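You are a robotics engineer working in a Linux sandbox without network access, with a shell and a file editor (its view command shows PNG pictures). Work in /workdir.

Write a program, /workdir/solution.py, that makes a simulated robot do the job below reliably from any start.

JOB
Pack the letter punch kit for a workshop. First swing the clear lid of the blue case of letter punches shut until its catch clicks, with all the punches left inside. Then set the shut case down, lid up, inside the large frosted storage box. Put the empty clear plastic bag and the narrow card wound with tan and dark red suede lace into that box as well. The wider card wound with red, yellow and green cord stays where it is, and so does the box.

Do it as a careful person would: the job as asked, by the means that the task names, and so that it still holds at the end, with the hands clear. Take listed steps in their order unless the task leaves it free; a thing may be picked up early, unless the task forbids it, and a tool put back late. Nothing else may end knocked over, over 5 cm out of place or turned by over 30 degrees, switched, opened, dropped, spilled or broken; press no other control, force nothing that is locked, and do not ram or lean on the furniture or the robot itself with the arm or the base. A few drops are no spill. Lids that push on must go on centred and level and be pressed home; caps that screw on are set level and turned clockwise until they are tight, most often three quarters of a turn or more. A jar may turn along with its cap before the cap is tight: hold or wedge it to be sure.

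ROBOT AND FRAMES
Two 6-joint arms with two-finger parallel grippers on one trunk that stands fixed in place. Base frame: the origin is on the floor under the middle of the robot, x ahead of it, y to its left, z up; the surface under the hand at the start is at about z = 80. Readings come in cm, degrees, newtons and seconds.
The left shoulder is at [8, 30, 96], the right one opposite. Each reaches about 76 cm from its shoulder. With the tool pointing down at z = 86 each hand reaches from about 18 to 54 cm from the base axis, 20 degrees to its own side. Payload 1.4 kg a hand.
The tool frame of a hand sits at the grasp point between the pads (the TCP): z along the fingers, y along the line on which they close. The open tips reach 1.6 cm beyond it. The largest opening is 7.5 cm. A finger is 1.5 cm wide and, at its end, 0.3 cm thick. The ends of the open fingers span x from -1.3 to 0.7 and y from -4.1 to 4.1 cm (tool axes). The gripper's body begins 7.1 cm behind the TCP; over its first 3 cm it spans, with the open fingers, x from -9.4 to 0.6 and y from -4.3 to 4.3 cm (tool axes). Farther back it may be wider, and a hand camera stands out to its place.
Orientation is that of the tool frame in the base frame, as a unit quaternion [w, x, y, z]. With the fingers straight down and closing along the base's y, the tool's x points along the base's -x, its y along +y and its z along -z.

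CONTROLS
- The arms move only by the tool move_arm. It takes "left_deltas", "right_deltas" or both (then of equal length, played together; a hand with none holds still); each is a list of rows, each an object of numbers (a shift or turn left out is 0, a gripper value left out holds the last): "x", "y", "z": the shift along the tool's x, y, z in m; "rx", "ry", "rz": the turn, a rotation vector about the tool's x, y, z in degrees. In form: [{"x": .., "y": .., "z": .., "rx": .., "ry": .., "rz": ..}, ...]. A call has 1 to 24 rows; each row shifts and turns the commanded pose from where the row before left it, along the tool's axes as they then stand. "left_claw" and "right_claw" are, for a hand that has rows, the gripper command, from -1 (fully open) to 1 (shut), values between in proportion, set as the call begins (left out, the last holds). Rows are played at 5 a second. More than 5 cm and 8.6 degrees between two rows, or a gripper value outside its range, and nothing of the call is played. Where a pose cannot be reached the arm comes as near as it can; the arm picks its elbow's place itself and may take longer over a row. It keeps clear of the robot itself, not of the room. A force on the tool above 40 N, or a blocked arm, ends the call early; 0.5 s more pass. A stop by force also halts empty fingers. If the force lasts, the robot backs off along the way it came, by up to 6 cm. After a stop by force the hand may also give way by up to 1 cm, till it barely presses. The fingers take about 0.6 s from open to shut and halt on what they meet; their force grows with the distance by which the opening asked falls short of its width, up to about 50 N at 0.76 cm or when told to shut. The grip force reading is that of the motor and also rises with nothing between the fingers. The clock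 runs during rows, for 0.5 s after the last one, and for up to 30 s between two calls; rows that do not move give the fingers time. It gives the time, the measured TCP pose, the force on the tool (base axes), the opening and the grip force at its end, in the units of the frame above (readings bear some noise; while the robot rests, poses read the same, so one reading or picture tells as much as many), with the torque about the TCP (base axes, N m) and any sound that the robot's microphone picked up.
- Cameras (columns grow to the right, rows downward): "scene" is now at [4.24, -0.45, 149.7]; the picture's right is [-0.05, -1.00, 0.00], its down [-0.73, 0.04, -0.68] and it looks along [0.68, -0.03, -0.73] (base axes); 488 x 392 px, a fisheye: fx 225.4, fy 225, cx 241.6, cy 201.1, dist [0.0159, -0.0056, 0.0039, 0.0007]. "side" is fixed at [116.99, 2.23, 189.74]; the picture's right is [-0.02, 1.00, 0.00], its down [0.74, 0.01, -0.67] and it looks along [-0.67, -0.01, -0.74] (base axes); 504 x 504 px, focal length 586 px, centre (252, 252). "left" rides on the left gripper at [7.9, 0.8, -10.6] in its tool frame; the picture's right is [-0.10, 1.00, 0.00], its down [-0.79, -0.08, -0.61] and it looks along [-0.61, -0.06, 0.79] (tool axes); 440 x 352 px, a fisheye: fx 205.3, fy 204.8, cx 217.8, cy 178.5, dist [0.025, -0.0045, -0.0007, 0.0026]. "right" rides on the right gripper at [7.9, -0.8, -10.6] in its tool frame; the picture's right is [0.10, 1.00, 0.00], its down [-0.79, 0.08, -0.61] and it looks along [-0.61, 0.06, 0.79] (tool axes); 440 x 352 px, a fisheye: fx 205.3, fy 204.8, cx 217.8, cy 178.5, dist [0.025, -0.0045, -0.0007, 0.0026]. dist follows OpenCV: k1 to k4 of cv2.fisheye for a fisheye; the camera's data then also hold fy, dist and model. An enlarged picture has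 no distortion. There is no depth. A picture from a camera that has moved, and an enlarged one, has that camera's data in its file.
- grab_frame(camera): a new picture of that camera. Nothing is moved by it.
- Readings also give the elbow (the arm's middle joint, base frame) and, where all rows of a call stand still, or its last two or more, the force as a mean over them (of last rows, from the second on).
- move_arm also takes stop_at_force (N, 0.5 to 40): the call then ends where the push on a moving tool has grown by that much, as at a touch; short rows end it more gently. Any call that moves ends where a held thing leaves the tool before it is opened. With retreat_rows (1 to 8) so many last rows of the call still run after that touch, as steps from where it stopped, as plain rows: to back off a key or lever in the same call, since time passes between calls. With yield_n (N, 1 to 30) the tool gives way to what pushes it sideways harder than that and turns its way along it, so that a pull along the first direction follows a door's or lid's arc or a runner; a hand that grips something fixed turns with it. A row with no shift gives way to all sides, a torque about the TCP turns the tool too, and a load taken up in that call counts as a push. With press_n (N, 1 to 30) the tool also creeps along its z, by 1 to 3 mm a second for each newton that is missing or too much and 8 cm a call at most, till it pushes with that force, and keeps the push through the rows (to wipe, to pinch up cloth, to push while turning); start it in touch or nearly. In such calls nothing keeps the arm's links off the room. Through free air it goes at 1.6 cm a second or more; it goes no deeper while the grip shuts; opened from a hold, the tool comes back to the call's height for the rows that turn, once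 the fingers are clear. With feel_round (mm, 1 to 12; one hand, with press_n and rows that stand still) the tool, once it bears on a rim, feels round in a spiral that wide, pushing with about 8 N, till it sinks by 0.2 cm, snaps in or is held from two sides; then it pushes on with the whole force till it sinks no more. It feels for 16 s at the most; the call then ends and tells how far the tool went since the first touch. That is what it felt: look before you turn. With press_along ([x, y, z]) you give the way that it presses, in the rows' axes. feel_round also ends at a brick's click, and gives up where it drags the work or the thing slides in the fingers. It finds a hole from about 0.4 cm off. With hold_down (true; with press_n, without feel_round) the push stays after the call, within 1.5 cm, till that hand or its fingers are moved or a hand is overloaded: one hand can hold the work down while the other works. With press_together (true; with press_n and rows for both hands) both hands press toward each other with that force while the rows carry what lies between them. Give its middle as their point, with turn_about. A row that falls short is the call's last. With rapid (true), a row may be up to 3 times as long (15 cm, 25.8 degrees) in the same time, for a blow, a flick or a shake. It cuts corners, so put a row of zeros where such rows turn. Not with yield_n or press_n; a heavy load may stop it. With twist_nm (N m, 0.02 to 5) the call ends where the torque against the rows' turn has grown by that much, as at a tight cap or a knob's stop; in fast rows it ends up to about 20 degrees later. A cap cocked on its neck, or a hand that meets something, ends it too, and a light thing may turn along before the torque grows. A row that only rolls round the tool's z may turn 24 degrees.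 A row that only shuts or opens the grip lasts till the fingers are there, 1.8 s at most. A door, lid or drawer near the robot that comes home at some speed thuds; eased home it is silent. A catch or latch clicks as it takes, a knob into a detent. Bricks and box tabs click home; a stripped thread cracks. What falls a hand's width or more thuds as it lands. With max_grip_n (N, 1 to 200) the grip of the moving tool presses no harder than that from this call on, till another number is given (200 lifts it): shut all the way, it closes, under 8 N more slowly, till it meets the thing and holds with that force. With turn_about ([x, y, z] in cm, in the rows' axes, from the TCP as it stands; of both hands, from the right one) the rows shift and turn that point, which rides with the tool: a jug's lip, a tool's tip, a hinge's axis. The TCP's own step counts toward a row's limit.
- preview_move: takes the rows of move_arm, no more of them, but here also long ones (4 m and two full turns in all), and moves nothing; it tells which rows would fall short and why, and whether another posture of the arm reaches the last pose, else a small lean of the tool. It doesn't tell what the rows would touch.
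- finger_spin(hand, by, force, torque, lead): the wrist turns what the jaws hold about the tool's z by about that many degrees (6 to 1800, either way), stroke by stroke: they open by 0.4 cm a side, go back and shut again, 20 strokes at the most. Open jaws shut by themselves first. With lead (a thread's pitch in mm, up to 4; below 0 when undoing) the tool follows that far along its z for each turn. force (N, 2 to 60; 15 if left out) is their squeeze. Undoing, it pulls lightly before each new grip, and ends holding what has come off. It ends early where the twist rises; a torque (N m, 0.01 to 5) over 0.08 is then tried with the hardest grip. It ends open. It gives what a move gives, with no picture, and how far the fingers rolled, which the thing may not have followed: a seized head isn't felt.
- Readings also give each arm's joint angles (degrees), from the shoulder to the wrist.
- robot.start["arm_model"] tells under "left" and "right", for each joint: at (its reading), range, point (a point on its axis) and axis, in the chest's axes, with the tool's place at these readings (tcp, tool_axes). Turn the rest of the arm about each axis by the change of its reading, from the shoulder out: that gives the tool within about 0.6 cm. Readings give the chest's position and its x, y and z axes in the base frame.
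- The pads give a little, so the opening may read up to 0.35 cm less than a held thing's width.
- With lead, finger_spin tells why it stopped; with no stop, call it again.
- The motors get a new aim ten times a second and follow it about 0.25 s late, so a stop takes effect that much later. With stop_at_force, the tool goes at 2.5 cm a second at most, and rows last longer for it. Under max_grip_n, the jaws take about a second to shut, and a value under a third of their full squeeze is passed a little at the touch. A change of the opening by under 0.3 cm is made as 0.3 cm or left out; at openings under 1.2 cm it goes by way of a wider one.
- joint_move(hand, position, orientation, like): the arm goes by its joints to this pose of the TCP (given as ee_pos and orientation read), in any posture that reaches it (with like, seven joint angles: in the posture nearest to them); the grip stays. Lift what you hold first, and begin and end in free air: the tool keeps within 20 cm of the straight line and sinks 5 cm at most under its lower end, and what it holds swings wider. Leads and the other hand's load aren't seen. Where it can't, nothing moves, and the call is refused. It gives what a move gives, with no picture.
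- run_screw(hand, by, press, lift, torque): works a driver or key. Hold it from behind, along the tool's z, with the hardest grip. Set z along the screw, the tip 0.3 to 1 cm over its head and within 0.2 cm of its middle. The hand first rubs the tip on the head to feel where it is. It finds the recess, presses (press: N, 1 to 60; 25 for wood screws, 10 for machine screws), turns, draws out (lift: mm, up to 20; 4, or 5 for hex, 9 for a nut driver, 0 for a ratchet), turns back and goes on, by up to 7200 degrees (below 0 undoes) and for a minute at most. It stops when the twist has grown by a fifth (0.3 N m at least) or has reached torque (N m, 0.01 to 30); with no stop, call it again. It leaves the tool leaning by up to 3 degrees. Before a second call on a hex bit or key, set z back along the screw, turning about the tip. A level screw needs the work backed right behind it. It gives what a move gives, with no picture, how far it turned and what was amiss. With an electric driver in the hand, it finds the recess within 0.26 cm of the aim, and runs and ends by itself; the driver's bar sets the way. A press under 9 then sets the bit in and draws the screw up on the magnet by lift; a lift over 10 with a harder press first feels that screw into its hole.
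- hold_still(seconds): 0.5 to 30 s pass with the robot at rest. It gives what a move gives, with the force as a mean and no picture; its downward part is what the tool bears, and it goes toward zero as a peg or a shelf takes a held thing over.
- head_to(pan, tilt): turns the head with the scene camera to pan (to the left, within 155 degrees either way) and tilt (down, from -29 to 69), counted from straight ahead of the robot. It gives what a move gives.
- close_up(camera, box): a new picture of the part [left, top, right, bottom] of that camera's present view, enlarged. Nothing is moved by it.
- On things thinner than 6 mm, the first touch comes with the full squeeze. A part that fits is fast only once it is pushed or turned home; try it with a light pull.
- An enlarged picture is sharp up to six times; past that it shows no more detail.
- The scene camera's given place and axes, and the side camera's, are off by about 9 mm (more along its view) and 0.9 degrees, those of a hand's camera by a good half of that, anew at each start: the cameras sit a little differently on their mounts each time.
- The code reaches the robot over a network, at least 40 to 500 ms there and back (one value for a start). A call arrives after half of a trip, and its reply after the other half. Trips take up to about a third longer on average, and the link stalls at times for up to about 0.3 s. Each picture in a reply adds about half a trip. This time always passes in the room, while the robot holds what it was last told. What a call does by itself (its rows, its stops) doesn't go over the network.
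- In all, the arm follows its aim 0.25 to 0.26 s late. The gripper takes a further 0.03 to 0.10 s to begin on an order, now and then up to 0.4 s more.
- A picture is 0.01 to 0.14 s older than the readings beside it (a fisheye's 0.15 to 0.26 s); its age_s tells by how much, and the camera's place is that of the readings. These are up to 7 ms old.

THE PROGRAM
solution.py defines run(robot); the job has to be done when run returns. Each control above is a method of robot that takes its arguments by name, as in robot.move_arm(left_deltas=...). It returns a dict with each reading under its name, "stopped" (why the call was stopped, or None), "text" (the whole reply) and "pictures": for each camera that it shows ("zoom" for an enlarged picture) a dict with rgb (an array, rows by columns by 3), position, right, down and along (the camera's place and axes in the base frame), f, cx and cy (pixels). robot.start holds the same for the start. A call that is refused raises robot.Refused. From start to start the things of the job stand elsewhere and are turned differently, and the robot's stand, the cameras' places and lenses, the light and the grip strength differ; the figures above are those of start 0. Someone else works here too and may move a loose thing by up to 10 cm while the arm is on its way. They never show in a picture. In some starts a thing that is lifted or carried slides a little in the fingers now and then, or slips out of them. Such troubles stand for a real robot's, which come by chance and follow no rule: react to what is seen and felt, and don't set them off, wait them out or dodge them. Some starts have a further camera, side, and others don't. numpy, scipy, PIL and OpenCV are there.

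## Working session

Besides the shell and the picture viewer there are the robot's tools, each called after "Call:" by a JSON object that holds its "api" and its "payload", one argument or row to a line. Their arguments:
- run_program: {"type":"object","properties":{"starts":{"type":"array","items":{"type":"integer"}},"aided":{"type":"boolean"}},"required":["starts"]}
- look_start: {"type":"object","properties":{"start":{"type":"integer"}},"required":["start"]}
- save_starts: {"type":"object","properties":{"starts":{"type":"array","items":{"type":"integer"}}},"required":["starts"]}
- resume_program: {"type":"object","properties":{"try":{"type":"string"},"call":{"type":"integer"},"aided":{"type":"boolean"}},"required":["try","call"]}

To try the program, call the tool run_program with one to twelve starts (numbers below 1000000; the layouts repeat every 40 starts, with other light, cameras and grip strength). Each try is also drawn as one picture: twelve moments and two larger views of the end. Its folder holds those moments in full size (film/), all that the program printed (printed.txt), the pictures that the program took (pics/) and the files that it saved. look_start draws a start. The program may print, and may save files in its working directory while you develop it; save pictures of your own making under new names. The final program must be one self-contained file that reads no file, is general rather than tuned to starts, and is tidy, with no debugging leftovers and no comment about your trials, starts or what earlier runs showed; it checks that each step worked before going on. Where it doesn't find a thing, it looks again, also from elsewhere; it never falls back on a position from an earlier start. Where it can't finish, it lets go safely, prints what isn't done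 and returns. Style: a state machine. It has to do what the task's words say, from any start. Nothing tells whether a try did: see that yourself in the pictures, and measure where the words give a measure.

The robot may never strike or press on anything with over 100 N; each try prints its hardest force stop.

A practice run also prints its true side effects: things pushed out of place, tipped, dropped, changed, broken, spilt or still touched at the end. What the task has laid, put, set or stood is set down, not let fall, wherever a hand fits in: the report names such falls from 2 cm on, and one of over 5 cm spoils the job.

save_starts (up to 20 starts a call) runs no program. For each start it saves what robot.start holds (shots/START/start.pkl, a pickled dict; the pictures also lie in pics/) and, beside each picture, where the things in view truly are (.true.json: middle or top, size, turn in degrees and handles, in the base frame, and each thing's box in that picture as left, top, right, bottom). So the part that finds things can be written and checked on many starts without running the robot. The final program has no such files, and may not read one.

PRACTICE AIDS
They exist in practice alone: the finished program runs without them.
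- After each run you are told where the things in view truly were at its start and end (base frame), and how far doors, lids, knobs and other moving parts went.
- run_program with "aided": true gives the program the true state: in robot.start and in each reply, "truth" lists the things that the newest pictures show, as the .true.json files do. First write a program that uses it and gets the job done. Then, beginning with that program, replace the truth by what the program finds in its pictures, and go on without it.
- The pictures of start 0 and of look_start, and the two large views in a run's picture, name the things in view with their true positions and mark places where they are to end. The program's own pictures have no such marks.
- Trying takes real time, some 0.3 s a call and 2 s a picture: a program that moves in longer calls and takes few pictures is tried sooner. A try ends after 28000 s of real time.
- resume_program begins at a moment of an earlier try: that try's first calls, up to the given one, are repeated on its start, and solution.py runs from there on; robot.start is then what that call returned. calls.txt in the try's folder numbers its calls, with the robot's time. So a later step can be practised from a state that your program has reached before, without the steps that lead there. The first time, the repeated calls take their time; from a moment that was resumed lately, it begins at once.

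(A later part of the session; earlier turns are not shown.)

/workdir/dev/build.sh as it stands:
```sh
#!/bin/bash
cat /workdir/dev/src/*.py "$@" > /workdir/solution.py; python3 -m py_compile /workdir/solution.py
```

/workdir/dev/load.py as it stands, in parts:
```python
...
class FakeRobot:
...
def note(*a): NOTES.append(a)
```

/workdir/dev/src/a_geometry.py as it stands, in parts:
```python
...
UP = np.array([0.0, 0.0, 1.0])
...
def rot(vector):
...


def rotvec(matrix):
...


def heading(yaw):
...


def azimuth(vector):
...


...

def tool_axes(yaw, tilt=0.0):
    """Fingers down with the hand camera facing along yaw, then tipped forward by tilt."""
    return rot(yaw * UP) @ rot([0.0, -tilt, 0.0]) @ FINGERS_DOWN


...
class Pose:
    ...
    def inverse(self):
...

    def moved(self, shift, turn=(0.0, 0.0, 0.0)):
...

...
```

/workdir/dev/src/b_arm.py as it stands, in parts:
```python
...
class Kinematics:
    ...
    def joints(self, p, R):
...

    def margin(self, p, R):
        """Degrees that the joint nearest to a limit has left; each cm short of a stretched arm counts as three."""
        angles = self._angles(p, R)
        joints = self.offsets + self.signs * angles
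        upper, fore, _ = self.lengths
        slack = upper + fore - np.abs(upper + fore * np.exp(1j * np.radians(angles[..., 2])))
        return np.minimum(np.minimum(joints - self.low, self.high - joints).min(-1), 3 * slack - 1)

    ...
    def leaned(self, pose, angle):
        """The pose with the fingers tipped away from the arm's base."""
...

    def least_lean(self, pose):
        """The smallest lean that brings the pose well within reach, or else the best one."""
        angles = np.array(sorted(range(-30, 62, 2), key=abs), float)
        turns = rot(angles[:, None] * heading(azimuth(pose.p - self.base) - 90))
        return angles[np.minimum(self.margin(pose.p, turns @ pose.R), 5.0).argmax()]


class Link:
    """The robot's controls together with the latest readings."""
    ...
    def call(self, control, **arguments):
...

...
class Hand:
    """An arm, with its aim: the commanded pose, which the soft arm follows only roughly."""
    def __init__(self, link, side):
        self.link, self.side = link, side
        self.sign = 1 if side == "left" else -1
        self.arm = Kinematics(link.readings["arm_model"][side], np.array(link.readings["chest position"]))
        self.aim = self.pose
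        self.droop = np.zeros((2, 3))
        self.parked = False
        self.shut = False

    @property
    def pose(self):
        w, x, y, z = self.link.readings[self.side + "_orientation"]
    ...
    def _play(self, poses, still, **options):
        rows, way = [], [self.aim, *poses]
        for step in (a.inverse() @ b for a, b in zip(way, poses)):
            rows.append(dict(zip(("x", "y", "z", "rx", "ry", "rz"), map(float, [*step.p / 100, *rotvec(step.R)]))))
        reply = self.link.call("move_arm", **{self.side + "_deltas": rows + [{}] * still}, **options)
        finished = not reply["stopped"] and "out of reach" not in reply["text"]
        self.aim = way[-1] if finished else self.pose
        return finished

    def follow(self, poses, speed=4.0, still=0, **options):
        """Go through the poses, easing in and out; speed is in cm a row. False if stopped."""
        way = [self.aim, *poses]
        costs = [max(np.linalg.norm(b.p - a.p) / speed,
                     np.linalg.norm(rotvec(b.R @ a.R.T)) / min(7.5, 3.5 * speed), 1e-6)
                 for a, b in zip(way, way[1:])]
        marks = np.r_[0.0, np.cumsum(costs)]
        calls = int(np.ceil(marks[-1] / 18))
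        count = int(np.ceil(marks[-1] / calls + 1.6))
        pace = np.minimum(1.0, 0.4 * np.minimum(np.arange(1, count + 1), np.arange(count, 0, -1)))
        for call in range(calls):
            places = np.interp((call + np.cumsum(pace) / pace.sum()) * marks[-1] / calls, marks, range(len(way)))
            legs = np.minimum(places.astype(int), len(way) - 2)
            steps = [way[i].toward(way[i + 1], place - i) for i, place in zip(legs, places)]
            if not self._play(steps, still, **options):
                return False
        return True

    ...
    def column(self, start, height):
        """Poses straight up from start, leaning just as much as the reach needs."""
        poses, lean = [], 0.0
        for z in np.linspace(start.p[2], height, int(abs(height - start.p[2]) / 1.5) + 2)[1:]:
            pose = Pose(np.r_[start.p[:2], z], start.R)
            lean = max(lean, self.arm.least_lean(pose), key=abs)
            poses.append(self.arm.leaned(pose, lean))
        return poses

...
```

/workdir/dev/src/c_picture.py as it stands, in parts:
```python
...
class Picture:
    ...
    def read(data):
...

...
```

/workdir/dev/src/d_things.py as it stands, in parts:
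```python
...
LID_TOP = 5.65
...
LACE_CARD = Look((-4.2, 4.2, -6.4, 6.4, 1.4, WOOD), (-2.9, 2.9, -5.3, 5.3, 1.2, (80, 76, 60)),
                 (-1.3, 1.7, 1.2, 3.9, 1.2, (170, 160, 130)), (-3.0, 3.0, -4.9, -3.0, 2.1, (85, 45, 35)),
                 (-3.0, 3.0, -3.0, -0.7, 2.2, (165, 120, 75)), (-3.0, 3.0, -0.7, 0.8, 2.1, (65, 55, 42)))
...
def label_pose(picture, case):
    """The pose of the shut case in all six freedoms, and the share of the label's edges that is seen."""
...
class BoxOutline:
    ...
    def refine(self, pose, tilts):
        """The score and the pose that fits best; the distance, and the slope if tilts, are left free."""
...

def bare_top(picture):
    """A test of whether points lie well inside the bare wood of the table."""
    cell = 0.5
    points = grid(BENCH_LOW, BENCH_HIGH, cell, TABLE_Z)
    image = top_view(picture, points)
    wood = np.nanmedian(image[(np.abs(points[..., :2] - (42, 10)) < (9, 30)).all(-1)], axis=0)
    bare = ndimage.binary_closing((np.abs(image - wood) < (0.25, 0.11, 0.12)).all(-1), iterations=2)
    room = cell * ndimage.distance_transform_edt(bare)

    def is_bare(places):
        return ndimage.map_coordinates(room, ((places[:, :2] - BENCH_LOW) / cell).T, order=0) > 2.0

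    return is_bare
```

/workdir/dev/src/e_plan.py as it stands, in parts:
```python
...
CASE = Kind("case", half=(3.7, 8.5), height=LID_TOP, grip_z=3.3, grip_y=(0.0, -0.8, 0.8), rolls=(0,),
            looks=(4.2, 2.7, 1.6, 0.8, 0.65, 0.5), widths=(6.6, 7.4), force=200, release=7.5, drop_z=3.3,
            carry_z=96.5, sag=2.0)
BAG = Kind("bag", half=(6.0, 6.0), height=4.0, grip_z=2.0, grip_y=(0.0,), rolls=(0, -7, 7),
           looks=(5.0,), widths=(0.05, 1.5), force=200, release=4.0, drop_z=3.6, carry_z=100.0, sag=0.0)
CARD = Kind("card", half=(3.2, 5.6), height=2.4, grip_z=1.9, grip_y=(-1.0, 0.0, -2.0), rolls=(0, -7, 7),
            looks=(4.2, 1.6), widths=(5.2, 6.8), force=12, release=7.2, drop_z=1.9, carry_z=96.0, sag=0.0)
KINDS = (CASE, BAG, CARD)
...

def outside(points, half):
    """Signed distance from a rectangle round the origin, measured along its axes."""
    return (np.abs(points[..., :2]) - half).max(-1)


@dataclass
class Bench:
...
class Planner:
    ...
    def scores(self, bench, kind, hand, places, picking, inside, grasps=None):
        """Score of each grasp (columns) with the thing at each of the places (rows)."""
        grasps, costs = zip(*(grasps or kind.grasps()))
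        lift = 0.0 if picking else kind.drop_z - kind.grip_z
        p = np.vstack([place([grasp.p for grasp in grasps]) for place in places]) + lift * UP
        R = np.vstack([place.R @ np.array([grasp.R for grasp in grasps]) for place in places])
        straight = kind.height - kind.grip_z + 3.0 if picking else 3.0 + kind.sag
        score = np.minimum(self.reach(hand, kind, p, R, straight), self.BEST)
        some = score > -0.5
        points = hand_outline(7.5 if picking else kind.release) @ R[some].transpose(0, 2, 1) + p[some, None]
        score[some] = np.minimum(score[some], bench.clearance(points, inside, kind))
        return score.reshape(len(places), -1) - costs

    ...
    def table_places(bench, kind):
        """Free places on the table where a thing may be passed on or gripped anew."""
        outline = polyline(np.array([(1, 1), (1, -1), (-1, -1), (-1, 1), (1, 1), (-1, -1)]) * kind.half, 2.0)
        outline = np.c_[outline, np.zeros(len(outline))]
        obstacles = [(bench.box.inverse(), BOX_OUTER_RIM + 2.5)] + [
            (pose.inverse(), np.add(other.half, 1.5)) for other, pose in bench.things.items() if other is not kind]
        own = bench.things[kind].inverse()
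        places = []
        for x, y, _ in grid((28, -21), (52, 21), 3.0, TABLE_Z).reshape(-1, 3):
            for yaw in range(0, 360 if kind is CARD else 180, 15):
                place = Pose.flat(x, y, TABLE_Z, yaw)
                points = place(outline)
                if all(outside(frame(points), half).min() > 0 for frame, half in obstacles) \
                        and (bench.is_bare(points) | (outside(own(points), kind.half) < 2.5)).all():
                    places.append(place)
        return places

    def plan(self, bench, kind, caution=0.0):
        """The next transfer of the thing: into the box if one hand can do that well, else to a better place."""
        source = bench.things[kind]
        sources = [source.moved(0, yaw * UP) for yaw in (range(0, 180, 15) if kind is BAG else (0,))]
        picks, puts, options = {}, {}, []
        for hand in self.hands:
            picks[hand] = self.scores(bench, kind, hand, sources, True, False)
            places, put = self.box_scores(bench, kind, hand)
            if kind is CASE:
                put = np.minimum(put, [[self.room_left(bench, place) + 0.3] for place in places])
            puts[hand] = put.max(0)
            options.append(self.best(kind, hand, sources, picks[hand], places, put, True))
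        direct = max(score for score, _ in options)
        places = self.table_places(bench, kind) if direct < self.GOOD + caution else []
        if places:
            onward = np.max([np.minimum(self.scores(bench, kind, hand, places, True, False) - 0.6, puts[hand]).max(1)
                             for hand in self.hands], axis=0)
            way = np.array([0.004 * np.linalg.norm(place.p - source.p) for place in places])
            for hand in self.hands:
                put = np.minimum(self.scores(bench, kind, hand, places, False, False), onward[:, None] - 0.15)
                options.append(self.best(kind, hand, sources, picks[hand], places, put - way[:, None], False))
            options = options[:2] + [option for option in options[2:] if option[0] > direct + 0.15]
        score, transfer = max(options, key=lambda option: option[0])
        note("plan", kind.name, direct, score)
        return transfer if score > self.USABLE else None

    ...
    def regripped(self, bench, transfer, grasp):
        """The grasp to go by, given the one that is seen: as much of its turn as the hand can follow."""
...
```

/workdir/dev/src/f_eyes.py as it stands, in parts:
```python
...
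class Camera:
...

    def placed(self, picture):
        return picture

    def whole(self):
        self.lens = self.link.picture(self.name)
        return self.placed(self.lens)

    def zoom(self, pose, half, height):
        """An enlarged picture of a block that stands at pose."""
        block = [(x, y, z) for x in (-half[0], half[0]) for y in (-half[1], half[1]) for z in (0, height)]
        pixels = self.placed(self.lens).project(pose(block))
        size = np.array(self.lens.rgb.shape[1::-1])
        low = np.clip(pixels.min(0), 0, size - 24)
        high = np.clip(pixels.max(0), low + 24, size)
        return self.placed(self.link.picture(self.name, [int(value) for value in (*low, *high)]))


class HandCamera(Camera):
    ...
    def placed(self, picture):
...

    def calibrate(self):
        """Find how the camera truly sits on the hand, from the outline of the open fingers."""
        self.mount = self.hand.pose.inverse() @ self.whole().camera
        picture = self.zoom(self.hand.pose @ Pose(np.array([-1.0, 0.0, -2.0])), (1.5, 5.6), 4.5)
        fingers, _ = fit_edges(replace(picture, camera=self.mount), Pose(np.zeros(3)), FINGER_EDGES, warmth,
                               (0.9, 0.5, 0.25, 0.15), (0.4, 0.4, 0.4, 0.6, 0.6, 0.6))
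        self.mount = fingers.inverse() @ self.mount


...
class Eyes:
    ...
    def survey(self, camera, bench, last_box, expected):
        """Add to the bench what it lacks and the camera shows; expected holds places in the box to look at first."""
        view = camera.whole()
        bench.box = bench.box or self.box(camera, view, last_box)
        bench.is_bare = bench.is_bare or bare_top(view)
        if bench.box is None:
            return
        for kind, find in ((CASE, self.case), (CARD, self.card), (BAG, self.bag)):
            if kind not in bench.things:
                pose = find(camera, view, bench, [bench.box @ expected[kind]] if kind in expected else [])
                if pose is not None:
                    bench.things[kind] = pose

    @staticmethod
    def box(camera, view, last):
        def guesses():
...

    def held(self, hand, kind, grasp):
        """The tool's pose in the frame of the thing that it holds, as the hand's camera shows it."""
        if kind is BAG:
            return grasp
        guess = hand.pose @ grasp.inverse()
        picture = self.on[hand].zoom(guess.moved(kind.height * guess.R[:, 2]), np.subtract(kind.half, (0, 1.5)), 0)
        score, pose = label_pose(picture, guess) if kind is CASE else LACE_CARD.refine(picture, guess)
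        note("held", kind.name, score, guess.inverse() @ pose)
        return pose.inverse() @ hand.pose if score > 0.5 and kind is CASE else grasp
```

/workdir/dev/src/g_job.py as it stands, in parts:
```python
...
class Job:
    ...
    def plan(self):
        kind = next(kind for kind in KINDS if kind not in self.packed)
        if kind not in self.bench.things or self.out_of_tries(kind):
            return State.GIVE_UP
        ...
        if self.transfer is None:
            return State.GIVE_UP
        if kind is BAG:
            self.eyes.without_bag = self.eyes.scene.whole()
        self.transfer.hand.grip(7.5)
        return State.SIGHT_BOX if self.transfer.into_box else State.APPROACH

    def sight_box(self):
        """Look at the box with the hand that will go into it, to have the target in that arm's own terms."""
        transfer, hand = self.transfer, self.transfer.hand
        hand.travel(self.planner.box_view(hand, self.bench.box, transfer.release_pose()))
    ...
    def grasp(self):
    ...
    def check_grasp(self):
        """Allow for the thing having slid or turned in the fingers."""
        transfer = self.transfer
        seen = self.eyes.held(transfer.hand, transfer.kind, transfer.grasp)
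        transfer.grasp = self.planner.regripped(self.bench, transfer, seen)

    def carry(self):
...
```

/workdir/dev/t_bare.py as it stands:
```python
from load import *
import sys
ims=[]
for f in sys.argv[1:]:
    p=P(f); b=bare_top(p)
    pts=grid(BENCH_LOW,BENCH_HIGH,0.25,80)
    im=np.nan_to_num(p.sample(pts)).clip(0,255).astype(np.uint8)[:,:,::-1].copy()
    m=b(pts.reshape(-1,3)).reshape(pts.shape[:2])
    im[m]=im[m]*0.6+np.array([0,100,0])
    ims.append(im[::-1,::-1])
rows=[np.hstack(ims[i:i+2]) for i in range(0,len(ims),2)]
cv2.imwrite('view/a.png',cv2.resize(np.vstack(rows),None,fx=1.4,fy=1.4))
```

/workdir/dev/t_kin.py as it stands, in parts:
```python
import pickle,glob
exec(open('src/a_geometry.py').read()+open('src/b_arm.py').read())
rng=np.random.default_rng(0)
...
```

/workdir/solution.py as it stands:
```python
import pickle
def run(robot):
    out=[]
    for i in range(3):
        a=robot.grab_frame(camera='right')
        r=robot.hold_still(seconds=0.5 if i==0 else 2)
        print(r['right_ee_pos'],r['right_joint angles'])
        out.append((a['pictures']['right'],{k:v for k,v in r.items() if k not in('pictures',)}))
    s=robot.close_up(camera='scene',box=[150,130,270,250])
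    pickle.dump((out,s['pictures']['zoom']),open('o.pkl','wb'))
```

View /workdir/dev/view/a.png

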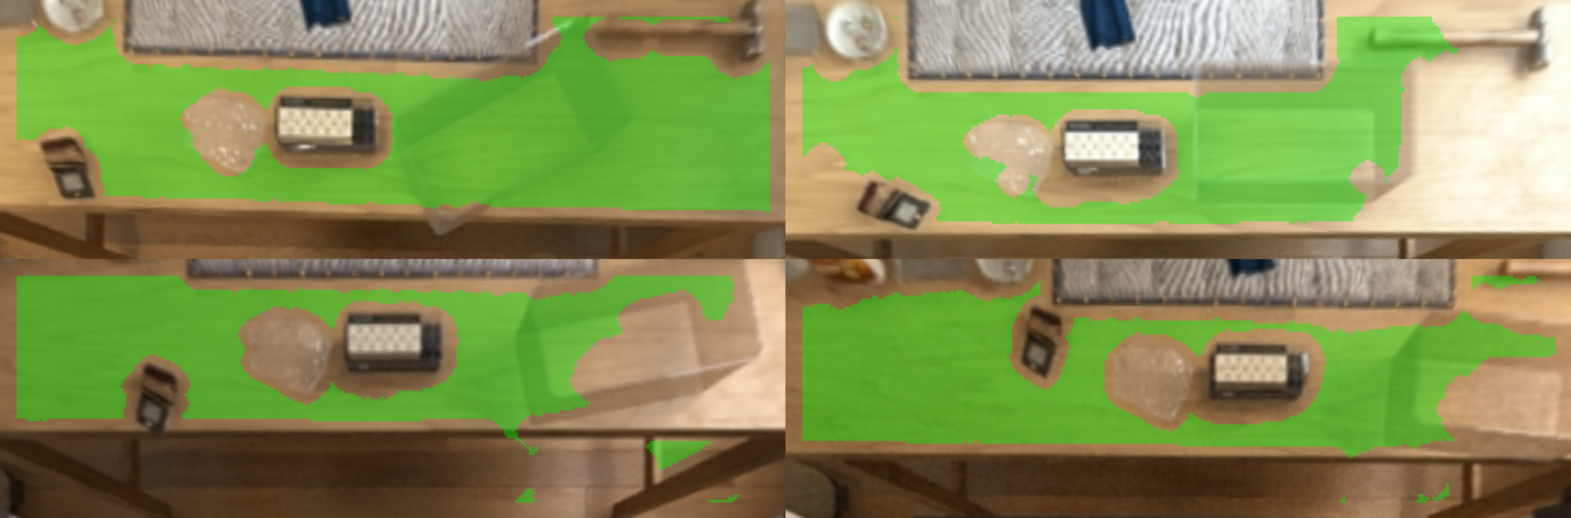

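```bash
cd /workdir/dev; python3 - <<'E'
import re
def sub(f,a,b):
    s=open('src/'+f).read(); assert s.count(a)==1,(f,a,s.count(a)); open('src/'+f,'w').write(s.replace(a,b))
sub('b_arm.py','''"""Degrees that the joint nearest to a limit has left; each cm short of a stretched arm counts as three."""''',
 '''"""Degrees that the joint nearest to a limit has left; the way to a stretched elbow counts alike."""''')
sub('b_arm.py','3 * slack - 1)','2.5 * slack - 2)')
sub('b_arm.py','''    def least_lean(self, pose):
        """The smallest lean that brings the pose well within reach, or else the best one."""
        angles = np.array(sorted(range(-30, 62, 2), key=abs), float)
        turns = rot(angles[:, None] * heading(azimuth(pose.p - self.base) - 90))
        return angles[np.minimum(self.margin(pose.p, turns @ pose.R), 5.0).argmax()]
''','''    def least_lean(self, pose, room):
        """The smallest lean that leaves the joints so much room, or else the best one."""
        angles = np.arange(-30.0, 61.0)
        turns = rot(angles[:, None] * heading(azimuth(pose.p - self.base) - 90))
        return angles[np.argmax(np.minimum(self.margin(pose.p, turns @ pose.R), room) - 0.03 * np.abs(angles))]

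    def within_reach(self, pose):
        """The pose, rolled and leaned no more than it takes to keep the joints off their limits."""
        roll = self.joints(pose.p, pose.R)[5]
        excess = roll - np.clip(roll, self.low[5] + 3, self.high[5] - 3)
        pose = Pose(pose.p, pose.R @ rot(-self.signs[5] * excess * UP))
        return self.leaned(pose, self.least_lean(pose, 1.5))
''')
sub('b_arm.py','self.arm.least_lean(pose), key=abs','self.arm.least_lean(pose, 4.0), key=abs')
sub('b_arm.py','''        way = [self.aim, *poses]
        costs = [max(np.linalg.norm(b.p - a.p) / speed,
                     np.linalg.norm(rotvec(b.R @ a.R.T)) / min(7.5, 3.5 * speed), 1e-6)
                 for a, b in zip(way, way[1:])]
''','''        way = [self.aim, *map(self.arm.within_reach, poses)]
        bends = np.abs(np.diff([self.arm.joints(pose.p, pose.R)[1:3] for pose in way], axis=0)).max(1)
        costs = [max(np.linalg.norm(b.p - a.p) / speed, bend / (1.3 * speed),
                     np.linalg.norm(rotvec(b.R @ a.R.T)) / min(7.5, 3.5 * speed), 1e-6)
                 for a, b, bend in zip(way, way[1:], bends)]
''')
sub('b_arm.py','''        self.shut = False

''','''        self.shut = False
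        self.settled = True

''')
sub('b_arm.py','''        self.aim = way[-1] if finished else self.pose
        return finished
''','''        self.aim = way[-1] if finished else self.pose
        self.settled = False
        return finished

    def settle(self):
        """Wait till the arm has stopped swaying."""
        for _ in range(8):
            if not self.settled:
                before = self.pose.p
                self.link.call("hold_still", seconds=0.6)
                self.settled = np.linalg.norm(self.pose.p - before) < 0.08
        self.settled = True
''')
sub('f_eyes.py','''    def placed(self, picture):
        return picture

    def whole(self):
        self.lens = self.link.picture(self.name)
''','''    def placed(self, picture):
        return picture

    def take(self, box=None):
        return self.link.picture(self.name, box)

    def whole(self):
        self.lens = self.take()
''')
sub('f_eyes.py','self.placed(self.link.picture(self.name, [int(value) for value in (*low, *high)]))','self.placed(self.take([int(value) for value in (*low, *high)]))')
sub('f_eyes.py','''    def calibrate(self):
        """Find how the camera truly sits on the hand, from the outline of the open fingers."""
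        self.mount = self.hand.pose.inverse() @ self.whole().camera
''','''    def take(self, box=None):
        self.hand.settle()
        return super().take(box)

    def calibrate(self):
        """Find how the camera truly sits on the hand, from the outline of the open fingers."""
        nominal = self.whole().camera
        self.mount = self.hand.pose.inverse() @ nominal
''')
sub('f_eyes.py','''        bench.is_bare = bench.is_bare or bare_top(view)
        if bench.box is None:
            return
''','''        if bench.box is None:
            return
''')
sub('f_eyes.py','''                    bench.things[kind] = pose

''','''                    bench.things[kind] = pose
        bench.is_bare = bench.is_bare or bare_top(view, bench.things)

''')
sub('f_eyes.py','''        if kind is BAG:
            return grasp
        guess = hand.pose @ grasp.inverse()
        picture = self.on[hand].zoom(guess.moved(kind.height * guess.R[:, 2]), np.subtract(kind.half, (0, 1.5)), 0)
        score, pose = label_pose(picture, guess) if kind is CASE else LACE_CARD.refine(picture, guess)
        note("held", kind.name, score, guess.inverse() @ pose)
        return pose.inverse() @ hand.pose if score > 0.5 and kind is CASE else grasp
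''','''        hand.settle()
        guess = hand.pose @ grasp.inverse()
        picture = self.on[hand].zoom(guess.moved(LID_TOP * guess.R[:, 2]), np.subtract(CASE.half, (0, 1.5)), 0)
        agreement, pose = label_pose(picture, guess)
        note("held", agreement, guess.inverse() @ pose)
        return pose.inverse() @ hand.pose if agreement > 0.45 else grasp
''')
sub('f_eyes.py','''    def held(self, hand, kind, grasp):
        """The tool's pose in the frame of the thing that it holds, as the hand's camera shows it."""''','''    def case_in_hand(self, hand, grasp):
        """The tool's pose in the frame of the case that it holds, as the hand's camera shows it."""''')
sub('g_job.py','''        """Allow for the thing having slid or turned in the fingers."""
        transfer = self.transfer
        seen = self.eyes.held(transfer.hand, transfer.kind, transfer.grasp)
        transfer.grasp = self.planner.regripped(self.bench, transfer, seen)
''','''        """Allow for the case having slid or turned in the fingers."""
        transfer = self.transfer
        if transfer.kind is CASE:
            seen = self.eyes.case_in_hand(transfer.hand, transfer.grasp)
            transfer.grasp = self.planner.regripped(self.bench, transfer, seen)
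''')
sub('d_things.py','''def bare_top(picture):
    """A test of whether points lie well inside the bare wood of the table."""''','''def bare_top(picture, things):
    """A test of whether points lie well inside the wood of the table, bare but for the given things."""''')
sub('d_things.py','''    bare = ndimage.binary_closing((np.abs(image - wood) < (0.25, 0.11, 0.12)).all(-1), iterations=2)
    room = cell * ndimage.distance_transform_edt(bare)
''','''    bare = (np.abs(image - wood) < (0.25, 0.11, 0.12)).all(-1)
    rays = picture.camera.p - points
    for kind, pose in things.items():
        for height in (0.0, kind.height):
            bare |= outside(pose.inverse()(points + height * rays / rays[..., 2:]), kind.half) < 1.5
    room = cell * ndimage.distance_transform_edt(ndimage.binary_closing(bare, iterations=2))
''')
sub('e_plan.py','''def outside(points, half):
    """Signed distance from a rectangle round the origin, measured along its axes."""
    return (np.abs(points[..., :2]) - half).max(-1)


''','')
sub('a_geometry.py','''def tool_axes(''','''def outside(points, half):
    """Signed distance from a rectangle round the origin, measured along its axes."""
    return (np.abs(points[..., :2]) - half).max(-1)


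def tool_axes(''')
sub('e_plan.py','''        own = bench.things[kind].inverse()
''','')
sub('e_plan.py','''                if all(outside(frame(points), half).min() > 0 for frame, half in obstacles) \\
                        and (bench.is_bare(points) | (outside(own(points), kind.half) < 2.5)).all():
''','''                if all(outside(frame(points), half).min() > 0 for frame, half in obstacles) \\
                        and bench.is_bare(points).all():
''')
sub('e_plan.py','some = score > -0.5','some = score > -0.25')
sub('e_plan.py','carry_z=96.5, sag=2.0','carry_z=98.5, sag=2.0')
sub('e_plan.py','carry_z=96.0, sag=0.0','carry_z=97.5, sag=0.0')
sub('e_plan.py','''            way = np.array([0.004 * np.linalg.norm(place.p - source.p) for place in places])
''','''            remote = 0.02 * np.array([max(np.linalg.norm((place.p - hand.arm.base)[:2]) for hand in self.hands) - 40
                                      for place in places]).clip(0)
''')
sub('e_plan.py','put - way[:, None], False','put - remote[:, None], False')
E
sed -i 's/b=bare_top(p)/b=bare_top(p,bench_from({**truths(int(f.split("start")[1].split("\/")[0])),**{}}).things)/' t_bare.py
python3 - <<'E'
from load import *
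k=Link(FakeRobot(0));h=Hand(k,'left')
for y in (100,125,-125):
    p=Pose(np.array([40,30,86.]),tool_axes(y,10)); q=h.arm.within_reach(p)
    print(h.arm.joints(p.p,p.R).round(1),h.arm.joints(q.p,q.R).round(1))
p=Pose(np.array([62,30,96.]),tool_axes(0,0)); q=h.arm.within_reach(p);print(h.arm.joints(q.p,q.R).round(1),h.arm.margin(q.p,q.R))
E
(python3 t_plan.py 1 $(seq 0 19) > /tmp/a.txt &  python3 t_plan.py 1 $(seq 20 25) $(seq 27 39) > /tmp/b.txt; wait); cat /tmp/a.txt /tmp/b.txt
```

```text
[ -2.4  19.8 108.1  53.5  99.9  97.7] [ -2.4  19.8 108.1  53.5  99.9  97.7]
[ -2.1  19.7 108.3  57.5  98.4 123.3] [ -2.6  20.8 106.8  57.9  98.4 114.5]
[   2.    19.7  108.3   57.5   81.6 -123.4] [   2.5   20.8  106.8   57.9   81.6 -114.5]
[-0.  49.  42.7 55.3 90.  -0. ] 2.090157416112792
0 cas:L15~(40,3,90) 1.1 | cas:R20>+ 1.6 v-3/13| bag:L15~(37,3,90) 1.1 | bag:R5>- 1.9 v-3/13| car:L15~(37,3,-120) 1.0 | car:R-0>- 1.5 v-3/13 9s
1 cas:L15~(40,3,90) 1.1 | cas:R20>+ 1.6 v-3/9| bag:L15~(37,3,90) 1.1 | bag:R30>- 1.9 v-3/9| car:L20~(37,3,-135) 1.1 | car:R-0>- 1.5 v-3/9 8s
2 cas:R25>+ 1.6 v-3/10| bag:L15~(37,0,90) 1.2 | bag:R5>- 1.9 v-3/10| car:L15~(37,0,-135) 1.1 | car:R25>- 1.5 v-3/7 9s
3 cas:R20>- 1.6 v-3/14| bag:R25>+ 1.0 v-20/5| car:L15~(34,0,0) 1.1 | car:R-0>+ 1.6 v-3/14 13s
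4 cas:L15~(34,3,0) 1.2 | cas:R20>+ 1.6 v-3/6| bag:L15~(37,3,90) 1.1 | bag:R30>- 1.9 v-3/13| car:L-0~(37,0,-75) 1.1 | car:R20>- 1.6 v-3/13 11s
5 cas:L15~(34,3,0) 1.2 | cas:R5>- 1.6 v-3/6| bag:L15~(37,0,90) 1.2 | bag:R5>+ 1.9 v-3/12| car:L15~(34,0,180) 1.1 | car:R-0>+ 1.5 v-3/12 10s
6 cas:R20>+ 1.6 v-3/9| bag:R35>- 1.0 v-3/8| car:L15~(34,0,0) 1.2 | car:R25>- 1.6 v-3/8 12s
7 cas:L25~(40,6,105) 1.0 | cas:R25>- 1.6 v-3/6| bag:L15~(37,6,90) 1.0 | bag:R30>+ 1.9 v-3/13| car:L15~(37,6,-60) 1.0 | car:R20>+ 1.6 v-3/13 8s
8 cas:R5>+ 1.6 v-3/13| bag:R35>- 1.0 v-3/13| car:L15~(31,0,150) 1.2 | car:R-0>- 1.4 v-3/9 8s
9 cas:R20>- 1.6 v-3/11| bag:L15~(34,0,120) 1.2 | bag:R5>+ 1.9 v-3/11| car:L-5~(31,0,-90) 1.2 | car:R-0>+ 1.6 v-3/11 9s
10 cas:R35>- 1.5 v-3/10| bag:L15~(43,0,165) 1.0 | bag:R30>+ 1.5 v-3/5| car:L15~(40,0,0) 1.0 | car:R20>+ 1.4 v-3/5 9s
11 cas:R10>- 1.0 v-3/8| bag:R35>+ 1.0 v-3/6| car:L25~(40,0,0) 1.1 | car:R-0>+ 1.6 v-3/8 8s
12 cas:R15>+ 1.3 v-3/10| bag:L15~(37,0,90) 1.2 | bag:R5>- 1.9 v-3/10| car:L15~(37,0,-150) 1.1 | car:R-0>- 1.6 v-3/10 8s
13 cas:R20>+ 0.6 v-3/13| bag:L15~(34,6,75) 1.0 | bag:R30>- 1.8 v-3/6| car:L35~(34,6,60) 1.0 | car:R-0>- 1.6 v-3/13 6s
14 cas:L15~(40,9,105) 0.9 | cas:R30>+ 1.5 v-3/8| bag:L15~(37,9,90) 1.0 | bag:R30>- 1.9 v-3/11| car:L15~(37,9,-45) 0.9 | car:R25>- 1.5 v-3/11 7s
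15 cas:R5>+ 1.6 v-3/11| bag:R35>- 1.0 v-3/11| car:L15~(31,0,-90) 1.2 | car:R-0>- 1.6 v-3/10 9s
16 cas:L20~(40,3,90) 1.1 | cas:R20>+ 1.6 v-3/13| bag:L15~(37,3,90) 1.1 | bag:R5>- 1.9 v-3/13| car:L15~(37,3,-90) 1.0 | car:R25>- 1.5 v-3/5 8s
17 cas:L35~(40,3,0) 1.1 | cas:R20>+ 1.6 v-3/7| bag:L15~(43,0,75) 1.0 | bag:R30>- 1.9 v-3/7| car:L15~(43,0,-60) 1.0 | car:R20>- 1.5 v-3/7 9s
18 cas:R5>+ 1.6 v-3/9| bag:R35>- 1.0 v-3/9| car:L15~(31,0,-30) 1.2 | car:R-0>- 1.6 v-3/10 10s
19 cas:R30>- 1.5 v-3/5| bag:L15~(37,0,90) 1.1 | bag:R30>+ 1.9 v-3/13| car:L15~(37,0,30) 1.1 | car:R20>+ 1.6 v-3/13 10s
20 cas:R20>+ 1.6 v-3/7| bag:R35>- 1.0 v-3/6| car:L15~(40,0,0) 1.0 | car:R-0>- 1.6 v-3/7 12s
21 cas:R40>+ 1.4 v-3/6| bag:L15~(43,0,75) 1.0 | bag:R30>- 1.7 v-3/6| car:L15~(40,-3,-165) 1.0 | car:R-0>- 1.4 v-3/6 8s
22 cas:R20>- 1.6 v-3/18| bag:R-5>+ 1.1 v-3/18| car:L15~(37,0,-150) 1.1 | car:R-0>+ 1.6 v-3/18 15s
23 cas:L15~(40,9,105) 0.9 | cas:R30>+ 1.5 v-3/14| bag:L15~(37,9,90) 1.0 | bag:R30>- 1.9 v-3/9| car:L20~(37,12,-45) 0.9 | car:R25>- 1.3 v-3/9 7s
24 cas:R30>+ 1.5 v-3/15| bag:L15~(37,0,90) 1.2 | bag:R5>- 1.9 v-3/15| car:L15~(34,0,0) 1.1 | car:R-0>- 1.6 v-3/15 11s
25 cas:R35>- 1.5 v-3/10| bag:L15~(37,0,90) 1.2 | bag:R5>+ 1.9 v-3/10| car:L20~(34,0,0) 1.1 | car:R-5>+ 1.6 v-3/10 9s
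27 cas:R30>+ 1.5 v-3/12| bag:L15~(37,0,90) 1.2 | bag:R5>- 1.9 v-3/12| car:L15~(34,0,0) 1.1 | car:R-0>- 1.6 v-3/12 10s
28 cas:R20>- 1.6 v-3/18| bag:R5>+ 1.2 v-3/18| car:L15~(34,0,0) 1.1 | car:R-0>+ 1.6 v-3/18 13s
29 cas:R20>- 1.6 v-3/6| bag:L15~(37,0,0) 1.2 | bag:R5>+ 1.9 v-3/6| car:L15~(34,0,0) 1.1 | car:R-0>+ 1.6 v-3/6 13s
30 cas:R35>- 1.5 v-3/9| bag:L15~(43,0,165) 1.0 | bag:R30>+ 1.9 v-3/6| car:L15~(40,0,0) 1.1 | car:R20>+ 1.5 v-3/6 10s
31 cas:R15>+ 1.4 v-3/15| bag:L15~(34,3,75) 1.2 | bag:R5>- 1.9 v-3/15| car:L15~(31,3,180) 1.1 | car:R-0>- 1.5 v-3/15 7s
32 cas:L40~(40,0,0) 1.1 | cas:R20>+ 1.6 v-3/7| bag:L15~(43,0,165) 1.0 | bag:R30>- 1.9 v-3/8| car:L15~(40,0,0) 1.1 | car:R20>- 1.5 v-3/8 9s
33 cas:R25>- 1.6 v-3/11| bag:L15~(34,0,120) 1.2 | bag:R5>+ 1.9 v-3/11| car:L15~(31,0,-90) 1.2 | car:R-0>+ 1.5 v-3/11 9s
34 cas:R25>+ 1.6 v-3/8| bag:L15~(37,0,90) 1.1 | bag:R30>- 1.9 v-3/13| car:L15~(37,0,-60) 1.1 | car:R20>- 1.6 v-3/13 10s
35 cas:R5>- 1.6 v-3/9| bag:R35>+ 0.8 v-3/9| car:L15~(31,0,-90) 1.2 | car:R25>+ 1.5 v-3/9 8s
36 cas:R30>- 1.5 v-3/6| bag:L15~(37,0,90) 1.2 | bag:R5>+ 1.9 v-3/6| car:L15~(34,0,180) 1.1 | car:R-0>+ 1.4 v-3/6 9s
37 cas:L15~(40,3,90) 1.1 | cas:R25>+ 1.6 v-3/12| bag:L15~(37,3,90) 1.1 | bag:R30>- 1.9 v-3/8| car:L15~(37,3,-90) 1.1 | car:R20>- 1.6 v-3/8 9s
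38 cas:R35>- 0.6 v-3/7| bag:L15~(43,0,75) 1.0 | bag:R30>+ 1.9 v-3/6| car:L15~(40,-3,-165) 1.0 | car:R-0>+ 1.5 v-3/7 8s
39 cas:L15~(40,3,90) 1.1 | cas:R20>+ 1.6 v-3/11| bag:L15~(37,3,90) 1.1 | bag:R5>- 1.9 v-3/11| car:L20~(37,3,-120) 1.1 | car:R-0>- 1.5 v-3/11 8s
```

```bash
cd /workdir/dev; ./build.sh dbg.py
```

```text
(no output)
```

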